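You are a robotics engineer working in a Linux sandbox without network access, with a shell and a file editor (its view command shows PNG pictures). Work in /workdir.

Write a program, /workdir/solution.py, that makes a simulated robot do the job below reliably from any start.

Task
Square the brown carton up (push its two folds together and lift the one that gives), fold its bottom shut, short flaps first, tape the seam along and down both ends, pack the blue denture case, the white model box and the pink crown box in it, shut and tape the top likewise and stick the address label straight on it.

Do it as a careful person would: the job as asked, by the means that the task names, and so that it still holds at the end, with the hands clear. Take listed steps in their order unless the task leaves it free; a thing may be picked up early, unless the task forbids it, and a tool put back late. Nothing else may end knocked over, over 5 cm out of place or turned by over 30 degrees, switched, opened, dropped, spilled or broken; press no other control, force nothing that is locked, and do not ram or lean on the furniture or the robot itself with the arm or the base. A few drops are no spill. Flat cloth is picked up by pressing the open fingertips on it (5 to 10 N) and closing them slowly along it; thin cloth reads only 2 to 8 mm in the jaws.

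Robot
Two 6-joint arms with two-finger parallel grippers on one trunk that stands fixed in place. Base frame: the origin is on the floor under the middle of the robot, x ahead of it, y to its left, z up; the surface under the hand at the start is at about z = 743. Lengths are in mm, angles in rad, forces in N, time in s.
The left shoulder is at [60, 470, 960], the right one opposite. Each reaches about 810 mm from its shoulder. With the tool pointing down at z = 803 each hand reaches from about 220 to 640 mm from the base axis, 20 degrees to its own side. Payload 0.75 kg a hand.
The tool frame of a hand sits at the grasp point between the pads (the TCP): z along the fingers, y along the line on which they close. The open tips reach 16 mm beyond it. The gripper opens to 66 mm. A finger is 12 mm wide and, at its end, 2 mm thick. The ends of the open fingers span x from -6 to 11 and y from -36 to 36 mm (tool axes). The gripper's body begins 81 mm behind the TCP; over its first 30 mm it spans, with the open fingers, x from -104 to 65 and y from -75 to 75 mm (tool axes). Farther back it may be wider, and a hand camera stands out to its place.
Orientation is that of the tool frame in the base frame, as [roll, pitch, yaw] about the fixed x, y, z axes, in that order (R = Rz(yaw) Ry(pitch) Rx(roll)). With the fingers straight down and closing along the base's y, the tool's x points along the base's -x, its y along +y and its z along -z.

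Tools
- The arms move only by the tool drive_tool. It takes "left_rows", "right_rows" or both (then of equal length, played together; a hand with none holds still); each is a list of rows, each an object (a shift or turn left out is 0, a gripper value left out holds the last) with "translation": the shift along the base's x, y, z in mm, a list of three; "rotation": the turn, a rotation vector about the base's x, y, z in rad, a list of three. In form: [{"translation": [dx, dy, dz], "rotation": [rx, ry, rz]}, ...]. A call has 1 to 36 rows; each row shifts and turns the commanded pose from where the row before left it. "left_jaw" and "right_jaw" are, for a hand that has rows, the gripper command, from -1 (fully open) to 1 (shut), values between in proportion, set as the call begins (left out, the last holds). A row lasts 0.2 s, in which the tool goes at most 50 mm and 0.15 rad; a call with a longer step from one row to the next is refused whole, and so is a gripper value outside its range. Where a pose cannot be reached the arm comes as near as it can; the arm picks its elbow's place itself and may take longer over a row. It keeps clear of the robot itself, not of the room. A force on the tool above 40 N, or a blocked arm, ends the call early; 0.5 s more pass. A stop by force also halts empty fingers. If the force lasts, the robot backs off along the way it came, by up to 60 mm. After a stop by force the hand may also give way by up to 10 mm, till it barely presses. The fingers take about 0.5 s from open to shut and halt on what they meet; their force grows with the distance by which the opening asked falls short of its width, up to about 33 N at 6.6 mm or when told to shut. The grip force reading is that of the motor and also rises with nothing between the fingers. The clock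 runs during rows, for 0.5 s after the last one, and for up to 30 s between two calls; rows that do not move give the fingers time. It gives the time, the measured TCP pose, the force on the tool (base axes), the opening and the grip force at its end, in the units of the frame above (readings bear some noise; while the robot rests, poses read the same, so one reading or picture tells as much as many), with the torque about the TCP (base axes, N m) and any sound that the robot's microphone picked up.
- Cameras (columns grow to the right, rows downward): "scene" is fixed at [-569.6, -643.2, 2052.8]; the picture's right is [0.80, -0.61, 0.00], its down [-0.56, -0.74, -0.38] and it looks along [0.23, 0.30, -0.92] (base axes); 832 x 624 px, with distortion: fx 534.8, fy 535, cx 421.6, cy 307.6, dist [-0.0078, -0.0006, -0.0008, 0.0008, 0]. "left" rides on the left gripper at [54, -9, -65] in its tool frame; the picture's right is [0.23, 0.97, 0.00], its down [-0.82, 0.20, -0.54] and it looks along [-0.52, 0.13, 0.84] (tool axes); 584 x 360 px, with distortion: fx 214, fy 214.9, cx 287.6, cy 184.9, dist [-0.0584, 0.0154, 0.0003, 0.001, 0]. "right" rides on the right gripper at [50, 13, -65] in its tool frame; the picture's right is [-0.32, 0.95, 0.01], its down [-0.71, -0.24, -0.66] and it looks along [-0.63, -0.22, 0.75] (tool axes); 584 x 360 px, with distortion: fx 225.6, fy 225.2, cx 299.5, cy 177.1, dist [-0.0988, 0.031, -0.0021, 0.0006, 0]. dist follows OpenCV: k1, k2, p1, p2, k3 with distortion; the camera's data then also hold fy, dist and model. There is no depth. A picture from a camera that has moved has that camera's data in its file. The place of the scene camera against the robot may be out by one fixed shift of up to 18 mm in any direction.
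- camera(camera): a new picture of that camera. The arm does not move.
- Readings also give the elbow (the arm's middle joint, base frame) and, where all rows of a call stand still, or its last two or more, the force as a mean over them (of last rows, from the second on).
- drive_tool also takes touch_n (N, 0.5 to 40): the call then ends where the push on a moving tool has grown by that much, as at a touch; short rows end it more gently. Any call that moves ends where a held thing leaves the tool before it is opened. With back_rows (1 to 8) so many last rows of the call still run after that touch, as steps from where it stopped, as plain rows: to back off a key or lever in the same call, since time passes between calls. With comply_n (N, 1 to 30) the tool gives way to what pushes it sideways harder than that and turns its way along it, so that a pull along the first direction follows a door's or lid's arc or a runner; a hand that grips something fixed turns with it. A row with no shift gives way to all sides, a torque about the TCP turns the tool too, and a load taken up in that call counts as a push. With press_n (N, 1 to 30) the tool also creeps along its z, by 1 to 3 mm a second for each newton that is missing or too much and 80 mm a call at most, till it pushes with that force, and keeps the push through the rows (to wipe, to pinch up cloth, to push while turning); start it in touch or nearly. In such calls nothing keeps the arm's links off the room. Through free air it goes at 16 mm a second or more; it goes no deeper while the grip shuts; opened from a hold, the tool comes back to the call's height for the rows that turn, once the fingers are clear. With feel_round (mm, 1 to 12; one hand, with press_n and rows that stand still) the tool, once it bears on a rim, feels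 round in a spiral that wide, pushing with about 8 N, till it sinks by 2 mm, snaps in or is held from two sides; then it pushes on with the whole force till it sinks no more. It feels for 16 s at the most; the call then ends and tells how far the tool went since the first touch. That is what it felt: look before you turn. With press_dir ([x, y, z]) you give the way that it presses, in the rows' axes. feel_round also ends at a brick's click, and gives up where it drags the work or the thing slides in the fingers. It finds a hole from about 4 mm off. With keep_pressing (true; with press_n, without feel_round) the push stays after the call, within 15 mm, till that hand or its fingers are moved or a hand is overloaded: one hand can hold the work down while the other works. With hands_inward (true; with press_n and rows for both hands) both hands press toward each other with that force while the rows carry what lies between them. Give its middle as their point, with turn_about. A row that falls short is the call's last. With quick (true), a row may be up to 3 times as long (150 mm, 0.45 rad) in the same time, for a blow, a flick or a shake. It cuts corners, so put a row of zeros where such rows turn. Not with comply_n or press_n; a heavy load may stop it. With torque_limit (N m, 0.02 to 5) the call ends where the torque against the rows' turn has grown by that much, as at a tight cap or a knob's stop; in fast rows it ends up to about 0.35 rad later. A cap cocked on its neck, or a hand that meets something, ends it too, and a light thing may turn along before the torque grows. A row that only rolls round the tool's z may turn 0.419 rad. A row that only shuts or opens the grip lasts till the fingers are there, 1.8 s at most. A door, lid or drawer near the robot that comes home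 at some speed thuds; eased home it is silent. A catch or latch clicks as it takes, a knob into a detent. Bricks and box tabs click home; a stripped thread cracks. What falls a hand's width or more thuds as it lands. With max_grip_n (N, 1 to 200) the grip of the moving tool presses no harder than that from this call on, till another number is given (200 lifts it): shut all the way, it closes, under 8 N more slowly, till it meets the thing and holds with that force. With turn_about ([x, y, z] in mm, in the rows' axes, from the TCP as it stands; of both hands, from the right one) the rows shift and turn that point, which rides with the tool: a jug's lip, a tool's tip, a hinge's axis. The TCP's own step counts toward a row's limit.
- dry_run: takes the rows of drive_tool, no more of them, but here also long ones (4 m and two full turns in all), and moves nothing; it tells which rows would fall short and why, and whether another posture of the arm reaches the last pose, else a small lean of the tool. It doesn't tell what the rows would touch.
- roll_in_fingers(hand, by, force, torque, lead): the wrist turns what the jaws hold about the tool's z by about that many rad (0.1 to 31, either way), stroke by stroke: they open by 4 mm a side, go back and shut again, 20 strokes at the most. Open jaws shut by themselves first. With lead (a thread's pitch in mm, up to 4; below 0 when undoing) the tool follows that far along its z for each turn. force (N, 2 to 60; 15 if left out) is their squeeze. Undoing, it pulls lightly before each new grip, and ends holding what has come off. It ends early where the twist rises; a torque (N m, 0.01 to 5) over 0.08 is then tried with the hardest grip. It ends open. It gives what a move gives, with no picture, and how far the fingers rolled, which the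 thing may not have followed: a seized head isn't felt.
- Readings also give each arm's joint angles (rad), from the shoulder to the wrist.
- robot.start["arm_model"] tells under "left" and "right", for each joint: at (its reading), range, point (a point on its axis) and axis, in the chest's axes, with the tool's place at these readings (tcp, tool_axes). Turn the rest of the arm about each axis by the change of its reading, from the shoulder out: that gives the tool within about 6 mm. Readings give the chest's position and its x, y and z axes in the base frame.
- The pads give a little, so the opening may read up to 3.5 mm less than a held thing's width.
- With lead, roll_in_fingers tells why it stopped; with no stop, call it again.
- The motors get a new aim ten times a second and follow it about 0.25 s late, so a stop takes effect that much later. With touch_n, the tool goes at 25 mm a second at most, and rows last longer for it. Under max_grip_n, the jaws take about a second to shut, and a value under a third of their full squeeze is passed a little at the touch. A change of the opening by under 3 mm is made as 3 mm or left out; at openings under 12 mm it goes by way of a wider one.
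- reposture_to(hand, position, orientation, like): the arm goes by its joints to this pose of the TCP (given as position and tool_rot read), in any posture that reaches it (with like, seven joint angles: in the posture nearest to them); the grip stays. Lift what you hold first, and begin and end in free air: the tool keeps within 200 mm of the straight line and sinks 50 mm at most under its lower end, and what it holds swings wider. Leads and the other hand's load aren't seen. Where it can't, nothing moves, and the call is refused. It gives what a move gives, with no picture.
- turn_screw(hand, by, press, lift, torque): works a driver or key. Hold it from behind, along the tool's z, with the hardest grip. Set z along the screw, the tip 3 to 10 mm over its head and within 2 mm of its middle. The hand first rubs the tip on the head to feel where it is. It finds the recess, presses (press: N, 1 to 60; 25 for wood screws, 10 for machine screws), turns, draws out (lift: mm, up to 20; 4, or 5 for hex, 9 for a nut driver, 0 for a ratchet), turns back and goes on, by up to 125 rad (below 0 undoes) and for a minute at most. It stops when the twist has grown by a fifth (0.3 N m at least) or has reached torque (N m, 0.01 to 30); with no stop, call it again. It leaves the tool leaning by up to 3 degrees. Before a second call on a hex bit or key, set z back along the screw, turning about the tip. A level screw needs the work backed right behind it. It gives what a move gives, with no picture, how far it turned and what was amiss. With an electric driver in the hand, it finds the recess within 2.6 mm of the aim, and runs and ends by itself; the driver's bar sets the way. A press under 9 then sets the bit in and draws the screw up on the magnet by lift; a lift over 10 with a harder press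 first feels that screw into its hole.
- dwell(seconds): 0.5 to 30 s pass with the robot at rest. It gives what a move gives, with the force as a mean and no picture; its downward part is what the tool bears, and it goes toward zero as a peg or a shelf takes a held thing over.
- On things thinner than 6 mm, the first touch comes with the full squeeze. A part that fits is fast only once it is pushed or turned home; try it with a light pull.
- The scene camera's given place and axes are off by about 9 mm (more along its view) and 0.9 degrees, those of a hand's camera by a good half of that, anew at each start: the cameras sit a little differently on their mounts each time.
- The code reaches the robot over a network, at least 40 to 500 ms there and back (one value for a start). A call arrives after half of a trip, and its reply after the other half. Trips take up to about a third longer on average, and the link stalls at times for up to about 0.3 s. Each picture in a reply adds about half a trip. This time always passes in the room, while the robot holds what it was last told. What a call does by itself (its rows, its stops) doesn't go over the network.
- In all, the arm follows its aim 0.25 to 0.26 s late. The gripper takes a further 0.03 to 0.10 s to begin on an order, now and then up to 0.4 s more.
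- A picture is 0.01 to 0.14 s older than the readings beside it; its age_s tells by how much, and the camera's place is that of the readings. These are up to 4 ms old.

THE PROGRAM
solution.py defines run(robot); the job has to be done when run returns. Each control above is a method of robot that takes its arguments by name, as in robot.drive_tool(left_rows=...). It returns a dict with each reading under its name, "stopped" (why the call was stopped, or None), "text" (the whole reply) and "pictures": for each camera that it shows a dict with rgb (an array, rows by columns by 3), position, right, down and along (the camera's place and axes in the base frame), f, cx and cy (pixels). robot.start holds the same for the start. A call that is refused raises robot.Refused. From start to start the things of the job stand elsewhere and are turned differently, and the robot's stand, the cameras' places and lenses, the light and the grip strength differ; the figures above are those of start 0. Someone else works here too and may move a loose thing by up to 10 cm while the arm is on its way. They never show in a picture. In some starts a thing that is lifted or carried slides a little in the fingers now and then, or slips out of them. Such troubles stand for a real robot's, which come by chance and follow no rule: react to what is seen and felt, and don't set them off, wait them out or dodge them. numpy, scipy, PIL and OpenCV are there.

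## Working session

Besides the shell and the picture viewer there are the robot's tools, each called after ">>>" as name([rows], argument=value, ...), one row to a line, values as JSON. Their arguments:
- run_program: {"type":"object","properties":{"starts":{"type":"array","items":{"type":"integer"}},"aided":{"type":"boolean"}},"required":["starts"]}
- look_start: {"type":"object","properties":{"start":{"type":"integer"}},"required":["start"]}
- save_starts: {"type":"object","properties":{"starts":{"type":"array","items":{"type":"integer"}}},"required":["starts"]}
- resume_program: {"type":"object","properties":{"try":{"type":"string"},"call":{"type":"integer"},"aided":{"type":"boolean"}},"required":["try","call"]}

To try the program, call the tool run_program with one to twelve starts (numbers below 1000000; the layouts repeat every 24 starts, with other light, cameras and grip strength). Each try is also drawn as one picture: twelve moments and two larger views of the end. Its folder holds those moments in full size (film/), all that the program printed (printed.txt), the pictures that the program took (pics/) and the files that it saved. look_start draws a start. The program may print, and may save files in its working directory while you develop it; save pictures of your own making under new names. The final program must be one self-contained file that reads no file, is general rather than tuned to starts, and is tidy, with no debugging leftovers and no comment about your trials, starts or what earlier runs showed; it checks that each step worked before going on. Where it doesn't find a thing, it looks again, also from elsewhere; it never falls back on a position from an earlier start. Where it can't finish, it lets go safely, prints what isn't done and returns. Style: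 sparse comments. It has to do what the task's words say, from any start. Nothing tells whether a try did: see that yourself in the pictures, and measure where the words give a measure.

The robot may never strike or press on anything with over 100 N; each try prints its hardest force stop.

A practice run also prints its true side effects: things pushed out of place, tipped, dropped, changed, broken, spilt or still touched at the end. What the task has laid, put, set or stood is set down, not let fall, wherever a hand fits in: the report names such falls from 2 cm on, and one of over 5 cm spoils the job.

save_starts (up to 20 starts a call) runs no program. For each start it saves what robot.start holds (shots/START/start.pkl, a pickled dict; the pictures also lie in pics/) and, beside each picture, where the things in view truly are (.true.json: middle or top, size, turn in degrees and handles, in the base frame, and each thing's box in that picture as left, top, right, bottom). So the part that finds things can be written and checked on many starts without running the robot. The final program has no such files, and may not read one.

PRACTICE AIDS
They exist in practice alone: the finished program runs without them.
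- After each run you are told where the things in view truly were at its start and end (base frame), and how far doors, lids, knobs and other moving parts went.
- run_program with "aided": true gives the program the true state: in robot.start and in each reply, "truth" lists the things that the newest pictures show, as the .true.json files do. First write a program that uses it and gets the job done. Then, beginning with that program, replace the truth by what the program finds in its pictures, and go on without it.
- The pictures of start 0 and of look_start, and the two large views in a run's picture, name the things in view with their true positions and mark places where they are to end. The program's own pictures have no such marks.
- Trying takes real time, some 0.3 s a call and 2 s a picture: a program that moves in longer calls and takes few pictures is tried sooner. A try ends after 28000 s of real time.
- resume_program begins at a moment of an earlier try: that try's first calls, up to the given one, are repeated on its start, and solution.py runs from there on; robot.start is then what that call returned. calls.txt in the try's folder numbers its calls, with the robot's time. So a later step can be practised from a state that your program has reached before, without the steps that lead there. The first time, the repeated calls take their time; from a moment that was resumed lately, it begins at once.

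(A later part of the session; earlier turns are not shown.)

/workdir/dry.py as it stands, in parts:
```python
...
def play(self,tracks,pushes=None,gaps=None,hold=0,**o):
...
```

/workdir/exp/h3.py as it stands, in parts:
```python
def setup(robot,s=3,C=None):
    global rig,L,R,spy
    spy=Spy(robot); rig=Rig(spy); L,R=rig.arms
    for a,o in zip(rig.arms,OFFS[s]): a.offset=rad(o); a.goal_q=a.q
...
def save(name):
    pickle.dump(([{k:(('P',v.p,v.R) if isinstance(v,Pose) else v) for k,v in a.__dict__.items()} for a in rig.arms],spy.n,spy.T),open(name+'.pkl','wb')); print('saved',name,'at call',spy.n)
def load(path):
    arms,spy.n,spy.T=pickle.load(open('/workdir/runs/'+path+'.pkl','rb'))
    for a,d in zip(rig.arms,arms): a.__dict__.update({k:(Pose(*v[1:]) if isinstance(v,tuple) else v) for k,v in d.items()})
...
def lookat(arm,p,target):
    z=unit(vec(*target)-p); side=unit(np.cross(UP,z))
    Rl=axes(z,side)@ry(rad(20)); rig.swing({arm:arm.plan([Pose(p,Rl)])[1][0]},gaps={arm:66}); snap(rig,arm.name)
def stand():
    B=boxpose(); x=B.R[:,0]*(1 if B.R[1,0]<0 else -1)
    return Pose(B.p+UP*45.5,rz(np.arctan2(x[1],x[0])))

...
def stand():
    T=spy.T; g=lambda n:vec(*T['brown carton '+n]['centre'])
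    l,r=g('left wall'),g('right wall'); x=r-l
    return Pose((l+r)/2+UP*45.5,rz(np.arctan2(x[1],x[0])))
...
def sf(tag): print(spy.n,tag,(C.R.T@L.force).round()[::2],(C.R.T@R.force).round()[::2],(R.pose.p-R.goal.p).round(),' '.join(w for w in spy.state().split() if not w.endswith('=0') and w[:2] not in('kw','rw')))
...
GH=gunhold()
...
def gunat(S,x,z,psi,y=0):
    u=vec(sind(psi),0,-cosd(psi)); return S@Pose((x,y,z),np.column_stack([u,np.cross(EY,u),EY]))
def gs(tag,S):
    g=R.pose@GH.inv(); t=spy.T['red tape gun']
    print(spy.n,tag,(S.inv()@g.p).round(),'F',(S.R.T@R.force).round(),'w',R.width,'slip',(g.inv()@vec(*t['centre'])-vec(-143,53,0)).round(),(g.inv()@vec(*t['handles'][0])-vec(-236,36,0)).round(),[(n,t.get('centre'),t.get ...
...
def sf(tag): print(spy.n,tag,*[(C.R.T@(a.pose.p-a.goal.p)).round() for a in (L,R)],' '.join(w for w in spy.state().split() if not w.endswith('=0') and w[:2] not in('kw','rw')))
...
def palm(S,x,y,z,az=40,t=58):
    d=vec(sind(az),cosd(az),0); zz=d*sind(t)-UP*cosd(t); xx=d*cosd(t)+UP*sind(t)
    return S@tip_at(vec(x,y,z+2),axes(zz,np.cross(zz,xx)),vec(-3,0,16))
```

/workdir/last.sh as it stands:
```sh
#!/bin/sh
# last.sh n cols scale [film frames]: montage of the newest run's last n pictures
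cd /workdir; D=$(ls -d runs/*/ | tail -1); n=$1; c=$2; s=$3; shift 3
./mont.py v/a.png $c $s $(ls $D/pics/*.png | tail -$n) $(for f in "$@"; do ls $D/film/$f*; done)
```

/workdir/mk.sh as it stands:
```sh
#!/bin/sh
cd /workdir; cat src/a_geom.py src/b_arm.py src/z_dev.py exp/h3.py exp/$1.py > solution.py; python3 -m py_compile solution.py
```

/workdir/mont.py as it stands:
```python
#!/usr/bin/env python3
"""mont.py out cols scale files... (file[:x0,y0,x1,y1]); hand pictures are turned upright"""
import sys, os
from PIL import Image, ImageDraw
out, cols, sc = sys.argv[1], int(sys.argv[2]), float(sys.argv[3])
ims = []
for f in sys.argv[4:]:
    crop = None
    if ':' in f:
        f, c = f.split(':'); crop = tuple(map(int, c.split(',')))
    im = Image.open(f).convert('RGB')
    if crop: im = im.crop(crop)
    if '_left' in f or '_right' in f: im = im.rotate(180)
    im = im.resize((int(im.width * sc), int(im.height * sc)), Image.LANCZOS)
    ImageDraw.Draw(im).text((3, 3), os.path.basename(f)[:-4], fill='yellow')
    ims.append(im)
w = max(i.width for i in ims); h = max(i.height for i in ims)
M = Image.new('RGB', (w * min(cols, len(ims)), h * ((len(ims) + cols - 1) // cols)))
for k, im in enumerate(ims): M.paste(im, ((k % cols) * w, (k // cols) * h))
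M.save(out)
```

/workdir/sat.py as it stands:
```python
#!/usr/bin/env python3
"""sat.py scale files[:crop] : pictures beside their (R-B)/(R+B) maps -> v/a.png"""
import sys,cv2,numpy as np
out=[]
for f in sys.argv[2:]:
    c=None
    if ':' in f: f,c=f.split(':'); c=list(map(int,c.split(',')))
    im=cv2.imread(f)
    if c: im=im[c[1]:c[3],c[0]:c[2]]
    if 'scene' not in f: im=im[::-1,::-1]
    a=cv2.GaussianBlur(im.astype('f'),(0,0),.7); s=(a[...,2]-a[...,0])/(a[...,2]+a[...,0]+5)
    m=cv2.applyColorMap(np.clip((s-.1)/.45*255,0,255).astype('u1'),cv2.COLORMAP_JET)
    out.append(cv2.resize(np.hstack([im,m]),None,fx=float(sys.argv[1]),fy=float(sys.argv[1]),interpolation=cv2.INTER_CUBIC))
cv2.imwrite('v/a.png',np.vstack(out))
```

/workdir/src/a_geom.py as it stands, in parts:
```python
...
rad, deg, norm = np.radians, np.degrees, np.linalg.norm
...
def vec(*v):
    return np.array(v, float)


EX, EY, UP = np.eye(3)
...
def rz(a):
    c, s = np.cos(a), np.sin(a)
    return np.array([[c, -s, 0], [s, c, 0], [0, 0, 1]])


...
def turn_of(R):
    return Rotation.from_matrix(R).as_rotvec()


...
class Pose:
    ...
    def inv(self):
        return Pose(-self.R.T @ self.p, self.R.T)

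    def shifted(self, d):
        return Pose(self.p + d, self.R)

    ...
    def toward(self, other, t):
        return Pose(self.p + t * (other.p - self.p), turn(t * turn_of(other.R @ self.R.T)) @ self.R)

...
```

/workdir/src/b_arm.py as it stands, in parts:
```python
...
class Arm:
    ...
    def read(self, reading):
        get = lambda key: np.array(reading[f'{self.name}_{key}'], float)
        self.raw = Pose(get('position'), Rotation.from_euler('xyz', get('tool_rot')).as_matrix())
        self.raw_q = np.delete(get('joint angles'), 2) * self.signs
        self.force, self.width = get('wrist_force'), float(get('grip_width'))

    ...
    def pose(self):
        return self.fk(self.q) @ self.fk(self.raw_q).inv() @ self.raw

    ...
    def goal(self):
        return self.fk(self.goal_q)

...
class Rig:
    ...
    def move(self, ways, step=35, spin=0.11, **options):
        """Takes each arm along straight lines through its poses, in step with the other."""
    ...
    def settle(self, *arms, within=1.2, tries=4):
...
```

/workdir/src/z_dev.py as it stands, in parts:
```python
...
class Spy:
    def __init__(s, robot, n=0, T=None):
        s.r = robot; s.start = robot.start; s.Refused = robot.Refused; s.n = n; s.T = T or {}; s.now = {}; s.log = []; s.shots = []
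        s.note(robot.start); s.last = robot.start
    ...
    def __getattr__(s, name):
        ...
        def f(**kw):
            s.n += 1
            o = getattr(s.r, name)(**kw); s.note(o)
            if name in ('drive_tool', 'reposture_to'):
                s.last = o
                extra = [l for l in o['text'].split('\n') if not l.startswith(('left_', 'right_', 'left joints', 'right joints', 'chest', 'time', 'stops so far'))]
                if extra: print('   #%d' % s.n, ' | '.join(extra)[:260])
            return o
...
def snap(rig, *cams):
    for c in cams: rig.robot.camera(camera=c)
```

View /workdir/v/a.png

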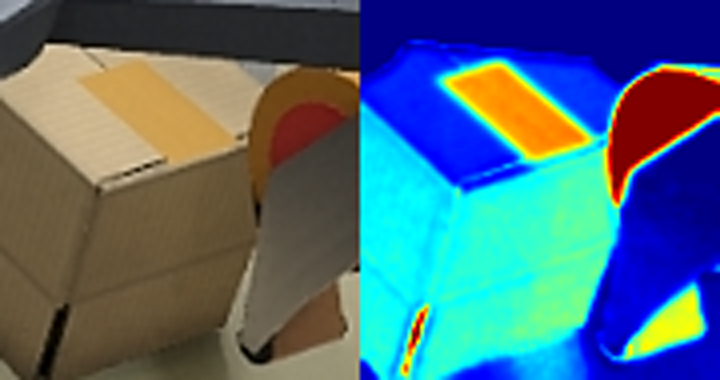

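```bash
cd /workdir && python3 - <<'EOF'
s=open('src/z_dev.py').read()
s=s.replace("'stops so far'))]","'stops so far', 'heard'))]\n                s.heard += [l[7:] for l in o['text'].split('\\n') if l.startswith('heard')]").replace("s.log = [];","s.log = []; s.heard = [];")
open('src/z_dev.py','w').write(s)
EOF
cat >> exp/h3.py <<'EOF'
def probe(S,pts,f,tag='',**k):
    out=[]
    for p in pts:
        spy.heard=[]; rig.move({R:gunat(S,*p)@GH},step=6,pushes={R:S.R@vec(f[0],0,f[1]+4.5)},**k)
        g=S.inv()@(R.pose@GH.inv()).p; out.append('(%d,%d,%d)%s'%(g[0],g[2],p[2],'+'.join(spy.heard)))
    print(spy.n,tag,*out)
EOF
cat > exp/e27.py <<'EOF'
def run(robot):
    global GH
    setup(robot); load('047_start3/b'); S=Pose((412,-29,903),rz(rad(-61))); GH=Pose(*pickle.load(open('/workdir/runs/044_start3/gh.pkl','rb')))
    probe(S,[(x,15,-10) for x in (100,112,124,136,150)],(2,0),'air'); snap(rig,'scene')
    probe(S,[(150,z,-10) for z in (25,35,50,70)],(0,0),'up'); snap(rig,'scene')
    probe(S,[(60,30,-30)],(0,0))
    probe(S,[(60,12,-30),(80,12,-30),(102,13,-40)],(0,-7),'again')
    probe(S,[(112,10,-70)],(-3,-3),'corner')
    probe(S,[(116,z,-100) for z in (0,-12,-25,-40)],(-5,0),'wall'); snap(rig,'scene'); gs('w',S); save('a')
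    probe(S,[(116,-40,p) for p in (-85,-70,-55,-42)],(-3,0),'pitch')
    probe(S,[(x,-40,-42) for x in (126,140,160,190)],(0,0),'away'); snap(rig,'scene'); sf('end')
EOF
./mk.sh e27 && D=dry python3 dry.py | grep -v '^1'
```

```text
    right room 0.11 jump 0.01 [ -9.  63.  73.  95.  96. -40.] end [ -9.  63.  73.  95.  96. -40.]
saved a at call 158
```

```bash
cd /workdir && sed -i 's/(116,z,-100)/(116,z,-87)/; s/(-85,-70,-55,-42)/(-70,-55,-42)/' exp/e27.py && ./mk.sh e27 && D=dry python3 dry.py | grep -v '^1'
```

```text
saved a at call 158
```

>>> resume_program(try="047_start3", call=155, aided=true)

```text
start 3: the program ran to its end; ended at 321 s after 29 calls; force stops 0; side effects: wj carton back bottom is still touched; wj carton front bottom is still touched; wj gun is still touched; picture: runs/048_start3/film.png
truly, at the start (base frame, mm): brown carton middle [384.0, -32.0, 743.0], turned -72.0 degrees; blue denture case middle [373.0, 136.0, 761.0], turned 132.0 degrees; brown carton inside top [347.0, -44.0, 815.0], turned -72.0 degrees; white model box middle [559.0, 181.0, 765.0], turned -59.0 degrees; pink crown box middle [458.0, 172.0, 754.0], turned 147.0 degrees; address label middle [696.0, 163.0, 816.0], turned -87.0 degrees; brown carton back bottom flap middle [351.0, -190.0, 752.0], turned to 0.0 degrees (shut 90.0, open 0.0); brown carton front bottom flap middle [307.0, -57.0, 743.0], turned to 0.0 degrees (shut 90.0, open 0.0); brown carton left bottom flap middle [301.0, -28.0, 749.0], turned to 0.0 degrees (shut 90.0, open 0.0); brown carton back wall middle [428.0, -164.0, 752.0], turned to 178.0 degrees (shut 90.0, open 0.0); brown carton left wall middle [375.0, -3.0, 749.0], turned to 2.0 degrees (shut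 90.0, open 0.0); brown carton right bottom flap middle [365.0, -217.0, 745.0], turned to -0.0 degrees (shut 90.0, open 0.0); brown carton left top flap middle [448.0, 21.0, 749.0], turned to 0.0 degrees (shut 90.0, open 0.0); brown carton right wall middle [438.0, -193.0, 745.0], turned to 2.0 degrees (shut 90.0, open 0.0); brown carton back top flap middle [506.0, -139.0, 752.0], turned to 0.0 degrees (shut 90.0, open 0.0); brown carton front top flap middle [461.0, -6.0, 743.0], turned to 0.0 degrees (shut 90.0, open 0.0)
truly, at the end (base frame, mm): brown carton middle [350.0, -63.0, 858.0], turned -61.0 degrees; brown carton inside top [412.0, -29.0, 897.0], turned -61.0 degrees; white model box middle [559.0, 181.0, 765.0], turned -59.0 degrees; address label middle [696.0, 163.0, 816.0], turned -87.0 degrees; brown carton left bottom flap middle [381.0, 29.0, 899.0], turned to 90.0 degrees (shut 90.0, open 0.0); brown carton left wall middle [364.0, 61.0, 858.0], turned to 89.8 degrees (shut 90.0, open 0.0); brown carton back bottom flap middle [444.0, -11.0, 903.0], turned to 90.3 degrees (shut 90.0, open 0.0); brown carton front bottom flap middle [381.0, -46.0, 903.0], turned to 90.3 degrees (shut 90.0, open 0.0); brown carton back wall middle [476.0, 6.0, 858.0], turned to 90.2 degrees (shut 90.0, open 0.0); red tape gun middle [527.0, -255.0, 990.0], turned 128.0 degrees; brown carton left top flap middle [364.0, 61.0, 780.0], turned to -0.0 degrees (shut 90.0, open 0.0); brown carton right bottom flap middle [444.0, -87.0, 899.0], turned to 90.0 degrees (shut 90.0, open 0.0); brown carton front top flap middle [350.0, -63.0, 776.0], turned to 0.3 degrees (shut 90.0, open 0.0); brown carton right wall middle [462.0, -118.0, 858.0], turned to 89.8 degrees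 (shut 90.0, open 0.0); brown carton right top flap middle [462.0, -118.0, 780.0], turned to 0.2 degrees (shut 90.0, open 0.0); carton leaflet middle [752.0, -158.0, 874.0], turned -92.0 degrees
truly, parts that move: brown carton back bottom flap turns from 90 (shut) to 0 (open) degrees: 0 at the start, 0 to 90.4 on the way, 90.3 at the end; brown carton front bottom flap turns from 90 (shut) to 0 (open) degrees: 0 at the start, 0 to 90.4 on the way, 90.3 at the end; brown carton left bottom flap turns from 90 (shut) to 0 (open) degrees: 0 at the start, 0 to 90 on the way, 90 at the end; brown carton back wall turns from 90 (shut) to 0 (open) degrees: 178 at the start, 90.1 to 178 on the way, 90.2 at the end; brown carton left wall turns from 90 (shut) to 0 (open) degrees: 2 at the start, 2 to 89.9 on the way, 89.8 at the end; brown carton right bottom flap turns from 90 (shut) to 0 (open) degrees: -0 at the start, -0 to 90 on the way, 90 at the end; brown carton left top flap turns from 90 (shut) to 0 (open) degrees: 0 at the start, 0 to 0 on the way, -0 at the end; brown carton right wall turns from 90 (shut) to 0 (open) degrees: 2 at the start, 2 to 89.9 on the way, 89.8 at the end
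160 air (112,13,-10) (122,13,-10) (136,14,-10) (147,13,-10) (162,14,-10)
165 up (150,27,-10) (149,36,-10) (149,52,-10) (149,72,-10)
167  (63,27,-30)
170 again (57,12,-30)rip (72,12,-30)rip (95,11,-40)rip
171 corner (94,11,-70)rip, rip
175 wall (88,10,-87) (90,1,-87) (92,-9,-87) (92,-14,-87)
176 w [ 93.  -1. -14.] F [-3. -2.  7.] w 23.8 slip [-0.  6. -2.] [ 2. -8.  3.] []
saved a at call 176
179 pitch (100,-16,-70) (95,-13,-55) (92,-9,-42)
183 away (109,-12,-42) (122,-13,-42) (164,-41,-42)snap (191,-40,-42)
184 end [-1.  2.  1.] [ 0. -0.  1.] C=[350, -63, 858] y-61 t90 fb=90 kb=90 lb=90 lw=89 rb=90
```

```bash
cd /workdir && sed -i "s/cv2.imwrite('v\/a.png',np.vstack(out))/out+=[0*out[0]]*(len(out)%2 if len(out)>1 else 0); cv2.imwrite('v\/a.png',np.vstack([np.hstack(out[i:i+2]) for i in range(0,len(out),2)]))/" sat.py; D=$(ls -d runs/*/ | tail -1); ./sat.py 3 $(for f in $(ls $D/pics/*scene.png | tail -4); do echo $f:585,235,690,335; done)
```

```text
(no output)
```

View /workdir/v/a.png

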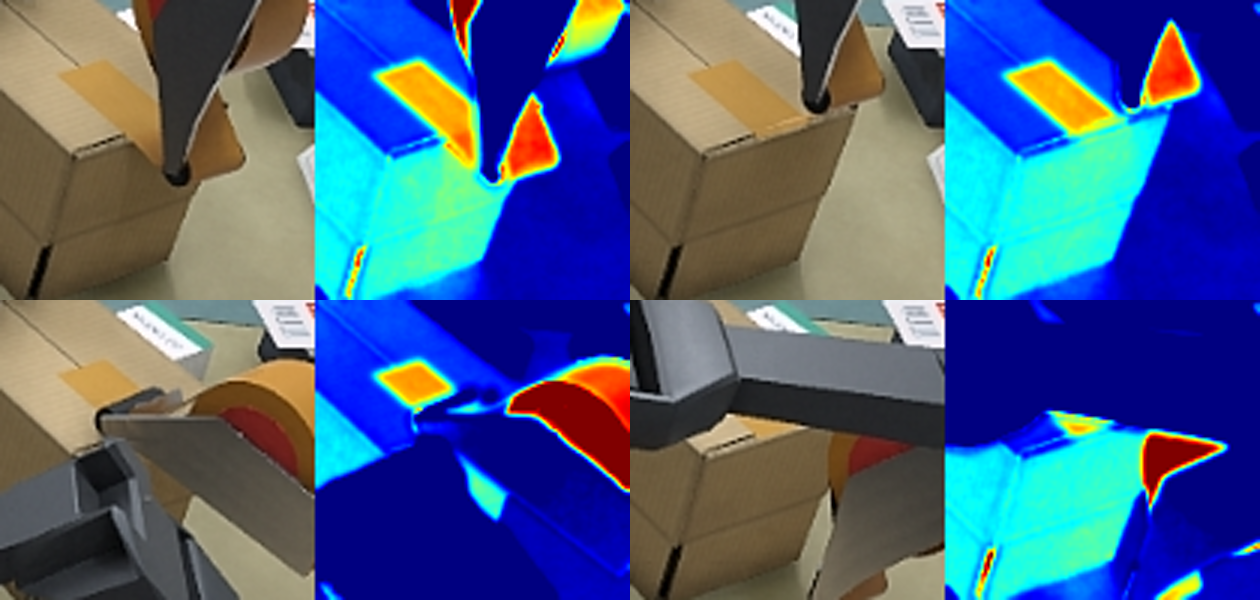

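```bash
cd /workdir; cat > exp/e27.py <<'EOF'
def run(robot):
    global GH
    setup(robot); load('047_start3/b'); S=Pose((412,-29,903),rz(rad(-61))); GH=Pose(*pickle.load(open('/workdir/runs/044_start3/gh.pkl','rb')))
    probe(S,[(135,15,-10),(135,15,-90),(128,-2,-90)],(0,0),'air'); snap(rig,'scene'); gs('w',S); save('a')
    probe(S,[(112,z,-90) for z in (-2,-12,-25,-40)],(-7,0),'wall'); snap(rig,'scene'); gs('w',S); save('b')
    probe(S,[(116,-40,p) for p in (-70,-55,-42)],(-3,0),'pitch'); snap(rig,'scene')
    probe(S,[(x,-40,-42) for x in (116,124,132,140,150,160,190)],(0,0),'away'); probe(S,[(190,-40,-25)],(0,0)); snap(rig,'scene'); sf('end')
EOF
./mk.sh e27 && D=dry python3 dry.py | grep -v '^1'
```

```text
saved a at call 156
saved b at call 157
```

>>> resume_program(try="047_start3", call=155, aided=true)

```text
start 3: the program ran to its end; ended at 316 s after 23 calls; force stops 0; side effects: wj carton back bottom is still touched; wj carton front bottom is still touched; wj gun is still touched; picture: runs/049_start3/film.png
truly, at the start (base frame, mm): brown carton middle [384.0, -32.0, 743.0], turned -72.0 degrees; blue denture case middle [373.0, 136.0, 761.0], turned 132.0 degrees; brown carton inside top [347.0, -44.0, 815.0], turned -72.0 degrees; white model box middle [559.0, 181.0, 765.0], turned -59.0 degrees; pink crown box middle [458.0, 172.0, 754.0], turned 147.0 degrees; address label middle [696.0, 163.0, 816.0], turned -87.0 degrees; brown carton back bottom flap middle [351.0, -190.0, 752.0], turned to 0.0 degrees (shut 90.0, open 0.0); brown carton front bottom flap middle [307.0, -57.0, 743.0], turned to 0.0 degrees (shut 90.0, open 0.0); brown carton left bottom flap middle [301.0, -28.0, 749.0], turned to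 0.0 degrees (shut 90.0, open 0.0); brown carton back wall middle [428.0, -164.0, 752.0], turned to 178.0 degrees (shut 90.0, open 0.0); brown carton left wall middle [375.0, -3.0, 749.0], turned to 2.0 degrees (shut 90.0, open 0.0); brown carton right bottom flap middle [365.0, -217.0, 745.0], turned to -0.0 degrees (shut 90.0, open 0.0); brown carton left top flap middle [448.0, 21.0, 749.0], turned to 0.0 degrees (shut 90.0, open 0.0); brown carton right wall middle [438.0, -193.0, 745.0], turned to 2.0 degrees (shut 90.0, open 0.0); brown carton back top flap middle [506.0, -139.0, 752.0], turned to 0.0 degrees (shut 90.0, open 0.0); brown carton front top flap middle [461.0, -6.0, 743.0], turned to 0.0 degrees (shut 90.0, open 0.0)
truly, at the end (base frame, mm): brown carton middle [350.0, -63.0, 858.0], turned -61.0 degrees; brown carton inside top [413.0, -28.0, 897.0], turned -61.0 degrees; white model box middle [559.0, 181.0, 765.0], turned -59.0 degrees; address label middle [696.0, 163.0, 816.0], turned -87.0 degrees; brown carton left bottom flap middle [381.0, 29.0, 899.0], turned to 90.0 degrees (shut 90.0, open 0.0); brown carton left wall middle [364.0, 61.0, 858.0], turned to 89.8 degrees (shut 90.0, open 0.0); brown carton back bottom flap middle [444.0, -11.0, 903.0], turned to 90.3 degrees (shut 90.0, open 0.0); brown carton front bottom flap middle [381.0, -46.0, 903.0], turned to 90.3 degrees (shut 90.0, open 0.0); brown carton back wall middle [476.0, 6.0, 858.0], turned to 90.2 degrees (shut 90.0, open 0.0); red tape gun middle [515.0, -215.0, 1004.0], turned 125.0 degrees; brown carton left top flap middle [364.0, 61.0, 780.0], turned to -0.0 degrees (shut 90.0, open 0.0); brown carton right bottom flap middle [445.0, -86.0, 899.0], turned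 to 90.0 degrees (shut 90.0, open 0.0); brown carton front top flap middle [350.0, -63.0, 776.0], turned to 0.1 degrees (shut 90.0, open 0.0); brown carton right wall middle [462.0, -118.0, 858.0], turned to 89.8 degrees (shut 90.0, open 0.0); brown carton right top flap middle [462.0, -118.0, 780.0], turned to 0.2 degrees (shut 90.0, open 0.0); carton leaflet middle [752.0, -158.0, 874.0], turned -92.0 degrees
truly, parts that move: brown carton back bottom flap turns from 90 (shut) to 0 (open) degrees: 0 at the start, 0 to 90.4 on the way, 90.3 at the end; brown carton front bottom flap turns from 90 (shut) to 0 (open) degrees: 0 at the start, 0 to 90.3 on the way, 90.3 at the end; brown carton left bottom flap turns from 90 (shut) to 0 (open) degrees: 0 at the start, 0 to 90 on the way, 90 at the end; brown carton back wall turns from 90 (shut) to 0 (open) degrees: 178 at the start, 90.2 to 178 on the way, 90.2 at the end; brown carton left wall turns from 90 (shut) to 0 (open) degrees: 2 at the start, 2 to 89.8 on the way, 89.8 at the end; brown carton right bottom flap turns from 90 (shut) to 0 (open) degrees: -0 at the start, -0 to 90 on the way, 90 at the end; brown carton left top flap turns from 90 (shut) to 0 (open) degrees: 0 at the start, 0 to 0 on the way, -0 at the end; brown carton right wall turns from 90 (shut) to 0 (open) degrees: 2 at the start, 2 to 89.8 on the way, 89.8 at the end
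159 air (137,13,-10) (134,10,-90)snap, rip, snap (128,-7,-90)
160 w [128.  -2.  -8.] F [ 1.  1. -1.] w 22.4 slip [  3. -15.   1.] [ 2. -7.  4.] []
saved a at call 160
164 wall (111,-11,-90)rip (111,-15,-90) (111,-27,-90) (111,-42,-90)
165 w [111.   3. -43.] F [ 6. -8.  0.] w 22.8 slip [  4. -16.   1.] [ 2. -7.  3.] []
saved b at call 165
168 pitch (103,-47,-70) (102,-44,-55) (102,-44,-42)
176 away (118,-44,-42) (126,-43,-42) (134,-43,-42) (142,-43,-42) (152,-42,-42) (161,-41,-42) (190,-41,-42)snap
177  (190,-44,-25)
178 end [-1.  2.  1.] [ 0. -1. -4.] C=[350, -63, 858] y-61 t90 fb=90 kb=90 lb=90 lw=89 rb=90
```

```bash
cd /workdir && D=$(ls -d runs/*/ | tail -1); ./sat.py 3 $(for f in $(ls $D/pics/*scene.png | tail -4); do echo $f:585,235,690,335; done)
```

```text
(no output)
```

View /workdir/v/a.png

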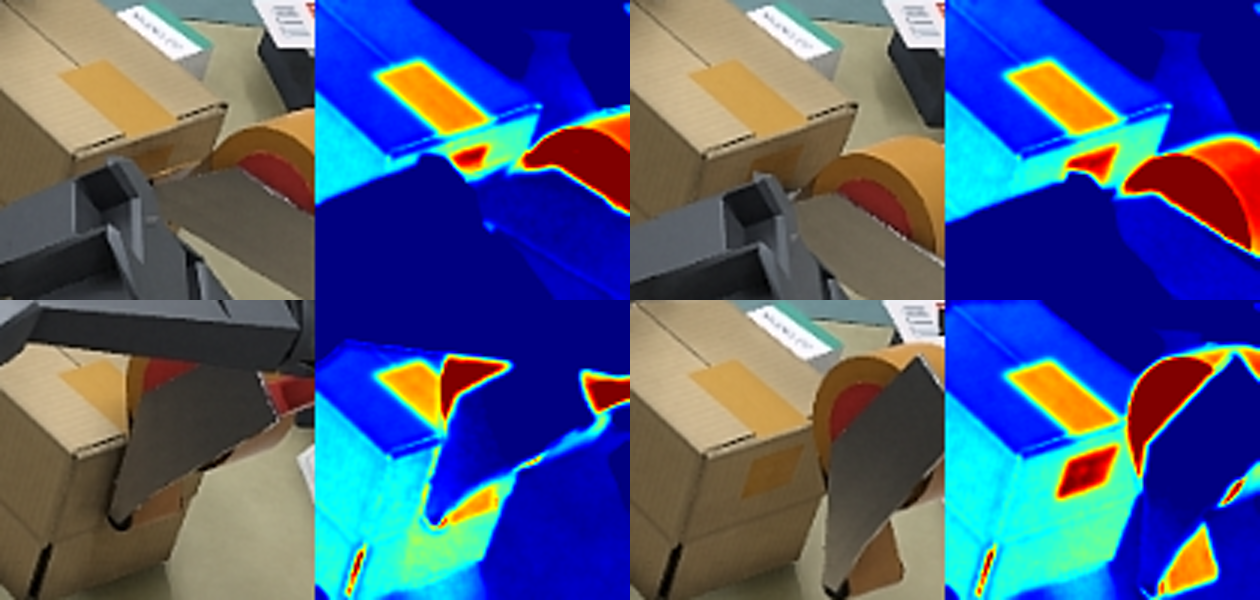

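```bash
cd /workdir; cat >> exp/h3.py <<'EOF'
def gunway(S,pts):
    g=R.goal@GH.inv(); way=[]
    for p in pts:
        h=gunat(S,*p); n=int(norm(turn_of(h.R@g.R.T))/.09)+1
        way+=[g.toward(h,(i+1)/n)@GH for i in range(n)]; g=h
    return way
def roller():
    t=spy.T['red tape gun']; g=R.pose@GH.inv(); c,h=g.inv()@vec(*t['centre']),g.inv()@vec(*t['handles'][0])
    a=np.arctan2(*(c-h)[1::-1])-np.arctan2(17,93); p=c+rz(a)@vec(143,-53,0); p[2]=c[2]+(c-h)[2]*143/93
    return g@p,deg(a)
def probe(S,pts,f,tag='',step=8,**k):
    out=[]
    for p in pts:
        spy.heard=[]; w=gunway(S,[p]); rig.move({R:w},step=step if len(w)<2 else 25,pushes={R:S.R@vec(f[0],0,f[1]+4.5)},**k)
        g=S.inv()@(R.pose@GH.inv()).p; out.append('(%d,%d,%d)%s'%(g[0],g[2],p[2],'+'.join(spy.heard)))
    snap(rig,'right'); p,a=roller()
    print(spy.n,tag,*out,'true',(S.inv()@p).round(),'%.0f'%a)
EOF
cat > exp/e28.py <<'EOF'
def run(robot):
    global GH
    setup(robot); load('044_start3/g'); S=Pose((411,-29,903),rz(rad(-61))); GH=Pose(*pickle.load(open('/workdir/runs/044_start3/gh.pkl','rb')))
    P=lambda y,z,t=70,x=50:palm(S,x+y*.6,y,z,az=34,t=t)
    rig.move({L:P(35,62,60)})
    for z,y,f,t in ((35,32,5,60),(15,22,9,64),(0,10,14,70)):
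        rig.move({L:P(y,z,t)},step=7,pushes={L:-UP*f})
    snap(rig,'scene'); sf('held'); S=stand()
    G=lambda x,z,psi:gunat(S,x,z,psi)@GH
    rig.move({R:[G(130,90,-30).shifted(S.R[:,1]*70),G(0,80,-30).shifted(S.R[:,1]*60),G(-140,30,-25),G(-135,-45,-8)]},step=30); rig.settle(R); save('a')
    probe(S,[(-114,-45,-6),(-114,-25,-6),(-114,-5,-10)],(4,0),'wall')
    probe(S,[(-113,5,-15)],(2,0),'edge')
    probe(S,[(-104,12,-25),(-85,12,-30)],(1,-6),'top'); save('b')
    rig.move({L:P(-45,0,62,60)},step=8,pushes={L:-UP*12}); sf('aside')
    probe(S,[(-40,12,-30),(30,12,-35),(95,12,-45)],(1,-7),'along'); save('c')
    probe(S,[(95,25,-70)],(0,-5),'tilt')
    probe(S,[(108,25,-70),(116,18,-70)],(0,-1),'corner')
    probe(S,[(114,10,-70),(114,-5,-70),(114,-25,-70)],(-5,0),'down'); save('d')
    probe(S,[(150,-25,-60),(220,-25,-35)],(0,0),'away'); snap(rig,'scene'); sf('end')
    rig.move({L:[L.goal.shifted(UP*50),palm(S,-120,-140,90,az=65,t=45)]},pushes={L:0*UP})
    lookat(L,S@vec(-180,-30,70),S@vec(-80,0,0)); sf('look'); save('e')
EOF
./mk.sh e28 && D=dry python3 dry.py | grep -v '^1'
```

```text
Traceback (most recent call last):
  File "/workdir/dry.py", line 24, in <module>
    g['run'](Fake())
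    ~~~~~~~~^^^^^^^^
  File "solution.py", line 655, in run
    rig.move({R:[G(130,90,-30).shifted(S.R[:,1]*70),G(0,80,-30).shifted(S.R[:,1]*60),G(-140,30,-25),G(-135,-45,-8)]},step=30); rig.settle(R); save('a')
    ~~~~~~~~^^^^^^^^^^^^^^^^^^^^^^^^^^^^^^^^^^^^^^^^^^^^^^^^^^^^^^^^^^^^^^^^^^^^^^^^^^^^^^^^^^^^^^^^^^^^^^^^^^^^^^^^^^^^^^^^^
  File "solution.py", line 319, in move
    raise Failed(f'the {arm.name} arm does not reach {b.p.round()} {deg(q).round()}')
Failed: the right arm does not reach [ 575. -199. 1225.] [18. 41.  6. 31. 96. 13.]
```

```bash
cd /workdir && sed -i 's/G(130,90,-30).shifted(S.R\[:,1\]\*70),G(0,80,-30).shifted(S.R\[:,1\]\*60)/G(130,55,-30).shifted(S.R[:,1]*70),G(0,50,-30).shifted(S.R[:,1]*65),G(-90,40,-30).shifted(S.R[:,1]*40)/' exp/e28.py; ./mk.sh e28 && D=dry python3 dry.py | grep -v '^1'
```

```text
saved a at call 135
    arms 2 at 5/6 [658, 642, 321]
saved b at call 138
    arms 3 at 0/8 [659, 321]
    arms 1 at 11/12 [660, 642, 321]
    arms 4 at 0/6 [660, 642, 321]
saved c at call 139
saved d at call 142
saved e at call 145
```

```bash
cd /workdir && sed -i 's/(-85,12,-30)/(-88,12,-30)/; s/P(-45,0,62,60)/P(-50,0,62,75)/' exp/e28.py; ./mk.sh e28 && D=dry python3 dry.py | grep -v '^1'
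```

```text
saved a at call 135
    arms 4 at 4/5 [658, 642, 321]
saved b at call 138
    arms 7 at 0/8 [659, 321]
    arms 8 at 11/12 [660, 642, 321]
    arms 6 at 0/6 [660, 642, 321]
saved c at call 139
saved d at call 142
saved e at call 145
```

>>> resume_program(try="044_start3", call=134, aided=true)

```text
start 3: the program ran to its end; ended at 290 s after 38 calls; force stops 0; side effects: wj gun is still touched; picture: runs/050_start3/film.png
truly, at the start (base frame, mm): brown carton middle [384.0, -32.0, 743.0], turned -72.0 degrees; blue denture case middle [373.0, 136.0, 761.0], turned 132.0 degrees; brown carton inside top [347.0, -44.0, 815.0], turned -72.0 degrees; white model box middle [559.0, 181.0, 765.0], turned -59.0 degrees; pink crown box middle [458.0, 172.0, 754.0], turned 147.0 degrees; address label middle [696.0, 163.0, 816.0], turned -87.0 degrees; brown carton back bottom flap middle [351.0, -190.0, 752.0], turned to 0.0 degrees (shut 90.0, open 0.0); brown carton front bottom flap middle [307.0, -57.0, 743.0], turned to 0.0 degrees (shut 90.0, open 0.0); brown carton left bottom flap middle [301.0, -28.0, 749.0], turned to 0.0 degrees (shut 90.0, open 0.0); brown carton back wall middle [428.0, -164.0, 752.0], turned to 178.0 degrees (shut 90.0, open 0.0); brown carton left wall middle [375.0, -3.0, 749.0], turned to 2.0 degrees (shut 90.0, open 0.0); brown carton right bottom flap middle [365.0, -217.0, 745.0], turned to -0.0 degrees (shut 90.0, open 0.0); brown carton left top flap middle [448.0, 21.0, 749.0], turned to 0.0 degrees (shut 90.0, open 0.0); brown carton right wall middle [438.0, -193.0, 745.0], turned to 2.0 degrees (shut 90.0, open 0.0); brown carton back top flap middle [506.0, -139.0, 752.0], turned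 to 0.0 degrees (shut 90.0, open 0.0); brown carton front top flap middle [461.0, -6.0, 743.0], turned to 0.0 degrees (shut 90.0, open 0.0)
truly, at the end (base frame, mm): brown carton middle [326.0, -56.0, 858.0], turned -66.0 degrees; blue denture case middle [381.0, 145.0, 761.0], turned 136.0 degrees; white model box middle [559.0, 181.0, 765.0], turned -59.0 degrees; pink crown box middle [458.0, 172.0, 754.0], turned 147.0 degrees; address label middle [696.0, 163.0, 816.0], turned -87.0 degrees; red tape gun middle [525.0, -269.0, 1014.0], turned 133.0 degrees; brown carton left bottom flap middle [365.0, 34.0, 902.0], turned to 86.4 degrees (shut 90.0, open 0.0); brown carton left wall middle [350.0, 66.0, 858.0], turned to 90.3 degrees (shut 90.0, open 0.0); brown carton front bottom flap middle [351.0, -45.0, 926.0], turned to 50.4 degrees (shut 90.0, open 0.0); brown carton back bottom flap middle [435.0, -8.0, 930.0], turned to 42.4 degrees (shut 90.0, open 0.0); brown carton left top flap middle [350.0, 66.0, 780.0], turned to -0.0 degrees (shut 90.0, open 0.0); brown carton back wall middle [457.0, 2.0, 858.0], turned to 89.7 degrees (shut 90.0, open 0.0); brown carton right bottom flap middle [418.0, -88.0, 901.0], turned to 87.0 degrees (shut 90.0, open 0.0); brown carton front top flap middle [326.0, -56.0, 776.0], turned to 1.1 degrees (shut 90.0, open 0.0); brown carton right wall middle [432.0, -120.0, 858.0], turned to 90.3 degrees (shut 90.0, open 0.0); brown carton right top flap middle [432.0, -120.0, 780.0], turned to 0.2 degrees (shut 90.0, open 0.0)
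truly, parts that move: brown carton back bottom flap turns from 90 (shut) to 0 (open) degrees: 0 at the start, 0 to 90.3 on the way, 42.4 at the end; brown carton front bottom flap turns from 90 (shut) to 0 (open) degrees: 0 at the start, 0 to 90.3 on the way, 50.4 at the end; brown carton left bottom flap turns from 90 (shut) to 0 (open) degrees: 0 at the start, 0 to 90 on the way, 86.4 at the end; brown carton back wall turns from 90 (shut) to 0 (open) degrees: 178 at the start, 89.3 to 178 on the way, 89.7 at the end; brown carton left wall turns from 90 (shut) to 0 (open) degrees: 2 at the start, 2 to 90.7 on the way, 90.3 at the end; brown carton right bottom flap turns from 90 (shut) to 0 (open) degrees: -0 at the start, -0 to 90 on the way, 87 at the end; brown carton left top flap turns from 90 (shut) to 0 (open) degrees: 0 at the start, 0 to 0 on the way, -0 at the end; brown carton right wall turns from 90 (shut) to 0 (open) degrees: 2 at the start, 2 to 90.7 on the way, 90.3 at the end
139 held [-3. 12. -0.] [-0. -1.  2.] C=[341, -63, 857] y-62 t90 fb=90 ft=5 kb=90 lb=89 lw=90 rb=89
saved a at call 141
145 wall (-108,-51,-6) (-107,-21,-6) (-107,-8,-10) true [-114.   -8.  -10.] 2
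147 edge (-105,2,-15) true [-112.   -8.    1.] 1
150 top (-108,0,-25) (-97,6,-30) true [-106.  -20.    8.] 3
saved b at call 150
151 aside [-0. -3.  0.] [-5. -3. -8.] C=[328, -68, 857] y-68 t90 fb=90 ft=4 kb=53 lb=90 lw=90 rb=90
155 along (-40,9,-30) (29,9,-35) (94,8,-45) true [ 87. -24.  11.] 3
saved c at call 155
157 tilt (96,14,-70) true [ 95. -28.  11.] 1
160 corner (110,19,-70) (117,11,-70) true [119. -23.   2.] -1
164 down (101,15,-70) (102,10,-70) (103,-7,-70) true [ 94. -28.   7.] 6
saved d at call 164
167 away (152,-29,-60) (222,-26,-35) true [246. -24. -39.] -6
168 end [-0. -4.  0.] [ 1.  1. -1.] C=[322, -57, 858] y-67 t90 fb=90 ft=2 kb=42 lb=89 lw=90 rb=89
172 look [ 1. -1.  3.] [1. 0. 1.] C=[326, -56, 858] y-66 t90 fb=50 ft=1 kb=42 lb=86 lw=90 rb=87
saved e at call 172
```

```bash
cd /workdir && D=$(ls -d runs/*/ | tail -1); ./sat.py 3 $(ls $D/pics/*scene.png | tail -1):560,215,690,335; mv v/a.png v/b.png; ./last.sh 1 1 1; cat > join.py <<'EOF'
from PIL import Image
a,b=Image.open('v/a.png'),Image.open('v/b.png');M=Image.new('RGB',(a.width+b.width,max(a.height,b.height)));M.paste(a);M.paste(b,(a.width,0));M.save('v/a.png')
EOF
python3 join.py
```

```text
(no output)
```

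View /workdir/v/a.png

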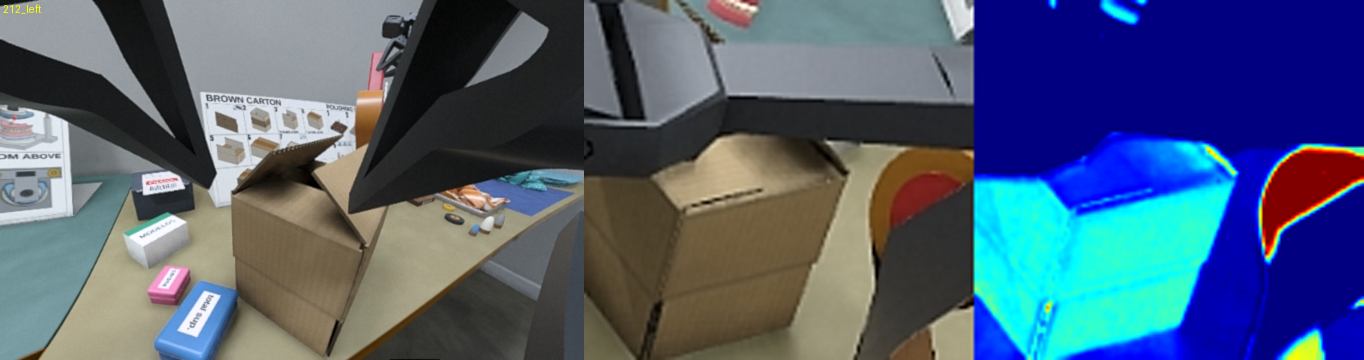

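```bash
cd /workdir; cat > exp/e27.py <<'EOF'
def run(robot):
    global GH
    setup(robot); load('047_start3/a'); S=Pose((412,-29,903),rz(rad(-61))); GH=G0=Pose(*pickle.load(open('/workdir/runs/044_start3/gh.pkl','rb')))
    for f in (1,2,3,4,5,6.5):
        probe(S,[(40,11,-15)],(0,-f),f,hold=2)
        if spy.heard: break
    probe(S,[(40,z,-25) for z in (40,60,80)]+[(x,70,-45) for x in (70,100,130)],(0,0),'up')
    probe(S,[(88,50,-100)],(0,0),'over')
    for psi in (-100,-88,-76,-64,-52):
        probe(S,[(88,14,psi)],(0,-7),psi,hold=2)
        if spy.heard: break
    probe(S,[(92,14,-70)],(0,-6),'top'); save('a')
    GH=Pose((-236,36,0))@Pose(R=rz(rad(5.5)))@Pose((236,-30,0))@G0
    probe(S,[(108,16,-70),(120,14,-70),(122,-4,-70)],(0,0),'round')
    probe(S,[(113,z,-70) for z in (-4,-20,-45)],(-7,0),'wall'); save('b')
    probe(S,[(x,-45,-60) for x in (140,170,190,210,230)]+[(230,-45,-25)],(0,0),'away'); snap(rig,'scene'); sf('end')
EOF
./mk.sh e27 && D=dry python3 dry.py | grep -v '^1'
```

```text
    arms -1 at 2/3 [650, 642, 321]
    arms -1 at 0/1 [650, 642, 321]
    arms -1 at 0/1 [650, 642, 321]
    arms -1 at 0/1 [650, 642, 321]
    arms -1 at 0/1 [650, 642, 321]
    arms -1 at 0/1 [650, 642, 321]
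    arms 5 at 0/2 [652, 642, 321]
    arms 10 at 0/3 [652, 642, 321]
    arms 12 at 0/3 [652, 642, 321]
saved a at call 164
saved b at call 166
```

```bash
cd /workdir && sed -i 's/(40,11,-15)/(50,11,-22)/; s/(40,z,-25)/(50,z,-25)/' exp/e27.py; ./mk.sh e27 && D=dry python3 dry.py | grep -v '^1'
```

```text
saved a at call 164
saved b at call 166
```

>>> resume_program(try="047_start3", call=150, aided=true)

```text
start 3: the program ran to its end; ended at 299 s after 33 calls; force stops 0; side effects: wj carton back bottom is still touched; wj carton front bottom is still touched; wj gun is still touched; picture: runs/051_start3/film.png
truly, at the start (base frame, mm): brown carton middle [384.0, -32.0, 743.0], turned -72.0 degrees; blue denture case middle [373.0, 136.0, 761.0], turned 132.0 degrees; brown carton inside top [347.0, -44.0, 815.0], turned -72.0 degrees; white model box middle [559.0, 181.0, 765.0], turned -59.0 degrees; pink crown box middle [458.0, 172.0, 754.0], turned 147.0 degrees; address label middle [696.0, 163.0, 816.0], turned -87.0 degrees; brown carton back bottom flap middle [351.0, -190.0, 752.0], turned to 0.0 degrees (shut 90.0, open 0.0); brown carton front bottom flap middle [307.0, -57.0, 743.0], turned to 0.0 degrees (shut 90.0, open 0.0); brown carton left bottom flap middle [301.0, -28.0, 749.0], turned to 0.0 degrees (shut 90.0, open 0.0); brown carton back wall middle [428.0, -164.0, 752.0], turned to 178.0 degrees (shut 90.0, open 0.0); brown carton left wall middle [375.0, -3.0, 749.0], turned to 2.0 degrees (shut 90.0, open 0.0); brown carton right bottom flap middle [365.0, -217.0, 745.0], turned to -0.0 degrees (shut 90.0, open 0.0); brown carton left top flap middle [448.0, 21.0, 749.0], turned to 0.0 degrees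 (shut 90.0, open 0.0); brown carton right wall middle [438.0, -193.0, 745.0], turned to 2.0 degrees (shut 90.0, open 0.0); brown carton back top flap middle [506.0, -139.0, 752.0], turned to 0.0 degrees (shut 90.0, open 0.0); brown carton front top flap middle [461.0, -6.0, 743.0], turned to 0.0 degrees (shut 90.0, open 0.0)
truly, at the end (base frame, mm): brown carton middle [349.0, -63.0, 858.0], turned -61.0 degrees; brown carton inside top [412.0, -29.0, 897.0], turned -61.0 degrees; white model box middle [559.0, 181.0, 765.0], turned -59.0 degrees; address label middle [696.0, 163.0, 816.0], turned -87.0 degrees; brown carton left bottom flap middle [381.0, 29.0, 899.0], turned to 90.0 degrees (shut 90.0, open 0.0); brown carton left wall middle [363.0, 61.0, 858.0], turned to 89.8 degrees (shut 90.0, open 0.0); brown carton back bottom flap middle [444.0, -11.0, 903.0], turned to 90.3 degrees (shut 90.0, open 0.0); brown carton front bottom flap middle [381.0, -46.0, 903.0], turned to 90.3 degrees (shut 90.0, open 0.0); brown carton back wall middle [475.0, 6.0, 858.0], turned to 90.2 degrees (shut 90.0, open 0.0); red tape gun middle [533.0, -234.0, 1007.0], turned 119.0 degrees; brown carton left top flap middle [363.0, 61.0, 780.0], turned to -0.0 degrees (shut 90.0, open 0.0); brown carton right bottom flap middle [444.0, -87.0, 899.0], turned to 90.0 degrees (shut 90.0, open 0.0); brown carton front top flap middle [350.0, -63.0, 776.0], turned to 0.3 degrees (shut 90.0, open 0.0); brown carton right wall middle [462.0, -118.0, 858.0], turned to 89.8 degrees (shut 90.0, open 0.0); brown carton right top flap middle [461.0, -118.0, 780.0], turned to 0.2 degrees (shut 90.0, open 0.0); carton leaflet middle [752.0, -158.0, 874.0], turned -92.0 degrees
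truly, parts that move: brown carton back bottom flap turns from 90 (shut) to 0 (open) degrees: 0 at the start, 0 to 90.3 on the way, 90.3 at the end; brown carton front bottom flap turns from 90 (shut) to 0 (open) degrees: 0 at the start, 0 to 90.3 on the way, 90.3 at the end; brown carton left bottom flap turns from 90 (shut) to 0 (open) degrees: 0 at the start, 0 to 90 on the way, 90 at the end; brown carton back wall turns from 90 (shut) to 0 (open) degrees: 178 at the start, 90.1 to 178 on the way, 90.2 at the end; brown carton left wall turns from 90 (shut) to 0 (open) degrees: 2 at the start, 2 to 89.9 on the way, 89.8 at the end; brown carton right bottom flap turns from 90 (shut) to 0 (open) degrees: -0 at the start, -0 to 90 on the way, 90 at the end; brown carton left top flap turns from 90 (shut) to 0 (open) degrees: 0 at the start, 0 to 0 on the way, -0 at the end; brown carton right wall turns from 90 (shut) to 0 (open) degrees: 2 at the start, 2 to 89.9 on the way, 89.8 at the end
152 1 (51,13,-22) true [52. -7. 11.] -0
154 2 (49,13,-22)rip true [50. -9. 12.] 0
161 up (53,40,-25) (50,60,-25) (53,81,-25) (74,67,-45) (104,68,-45) (134,67,-45)snap true [136.  -9.  63.] -0
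163 over (86,43,-100) true [ 84. -12.  35.] -0
165 -100 (86,14,-100)rip true [ 84. -12.  12.] 1
167 top (89,9,-70) true [ 86. -14.  11.] 2
saved a at call 167
171 round (111,10,-70) (122,11,-70) (123,-7,-70) true [112. -12.  10.] 5
175 wall (75,-6,-70)snap (74,-10,-70) (72,-30,-70) true [ 55. -19.  11.] 11
saved b at call 175
182 away (143,-41,-60)rip (172,-47,-60) (191,-46,-60)snap (210,-46,-60) (231,-46,-60) (229,-46,-25) true [226.   8. -48.] 0
183 end [-1.  2.  1.] [-1.  1. -1.] C=[349, -63, 858] y-61 t90 fb=90 kb=90 lb=90 lw=89 rb=90
```

```bash
cd /workdir && D=$(ls -d runs/*/ | tail -1); ./sat.py 3.5 $(ls $D/pics/*scene.png | tail -1):575,225,690,335
```

```text
(no output)
```

View /workdir/v/a.png

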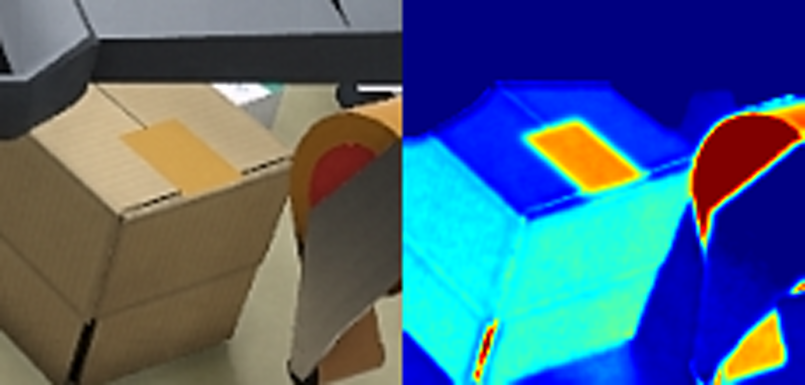

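```bash
cd /workdir; cat >> exp/h3.py <<'EOF'
def regrip():
    global GH
    p,a=roller(); g=R.pose@GH.inv(); new=Pose(p,g.R@rz(rad(a))); GH=new.inv()@R.pose
EOF
cat > exp/e28.py <<'EOF'
def run(robot):
    global GH
    setup(robot); load('050_start3/a'); S=stand(); GH=Pose(*pickle.load(open('/workdir/runs/044_start3/gh.pkl','rb')))
    fit=(lambda:0) if 'dry' in os.environ.get('D','') else regrip
    P=lambda y,z,t=70,x=50:palm(S,x+y*.6,y,z,az=34,t=t)
    rig.move({L:P(5,0)},pushes={L:-UP*19})
    for f in (4,5.5,7,8.5):
        probe(S,[(-112,-40,-6)],(f,0),f,hold=2)
        if spy.heard: break
    sf('stuck'); fit()
    probe(S,[(-114,-20,-8),(-114,-2,-10)],(f,0),'wall')
    probe(S,[(-114,14,-15)],(2,0),'edge'); fit()
    probe(S,[(-98,16,-20)],(0,0),'over')
    probe(S,[(-98,12,-20),(-85,12,-20)],(0,-6),'top'); fit(); save('b')
    rig.move({L:P(-50,0,62,85)},step=8,pushes={L:-UP*8}); snap(rig,'scene'); sf('aside'); S=stand()
    rig.play({},pushes={L:-UP*15})
    probe(S,[(-40,12,-20),(30,12,-20),(99,12,-20)],(0,-6),'along'); fit(); save('c')
    probe(S,[(128,14,-20),(128,14,-80)],(0,0),'tilt'); fit()
    probe(S,[(125,-25,-80)],(0,0),'drop')
    probe(S,[(114,-25,-80),(114,-45,-80)],(-7,0),'down'); save('d')
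    probe(S,[(150,-45,-70),(230,-45,-60),(230,-45,-25)],(0,0),'away'); snap(rig,'scene'); sf('end')
    rig.move({L:[L.goal.shifted(UP*50),palm(S,-120,-140,90,az=65,t=45)]},pushes={L:0*UP})
    lookat(L,S@vec(-180,-30,70),S@vec(-80,0,0)); sf('look'); save('e')
EOF
./mk.sh e28 && D=dry python3 dry.py | grep -v '^1'
```

```text
    arms 7 at 1/2 [662, 642, 321]
saved b at call 149
    arms 12 at 0/7 [663, 321]
    arms 6 at 2/9 [665, 642, 321]
saved c at call 151
saved d at call 154
saved e at call 157
```

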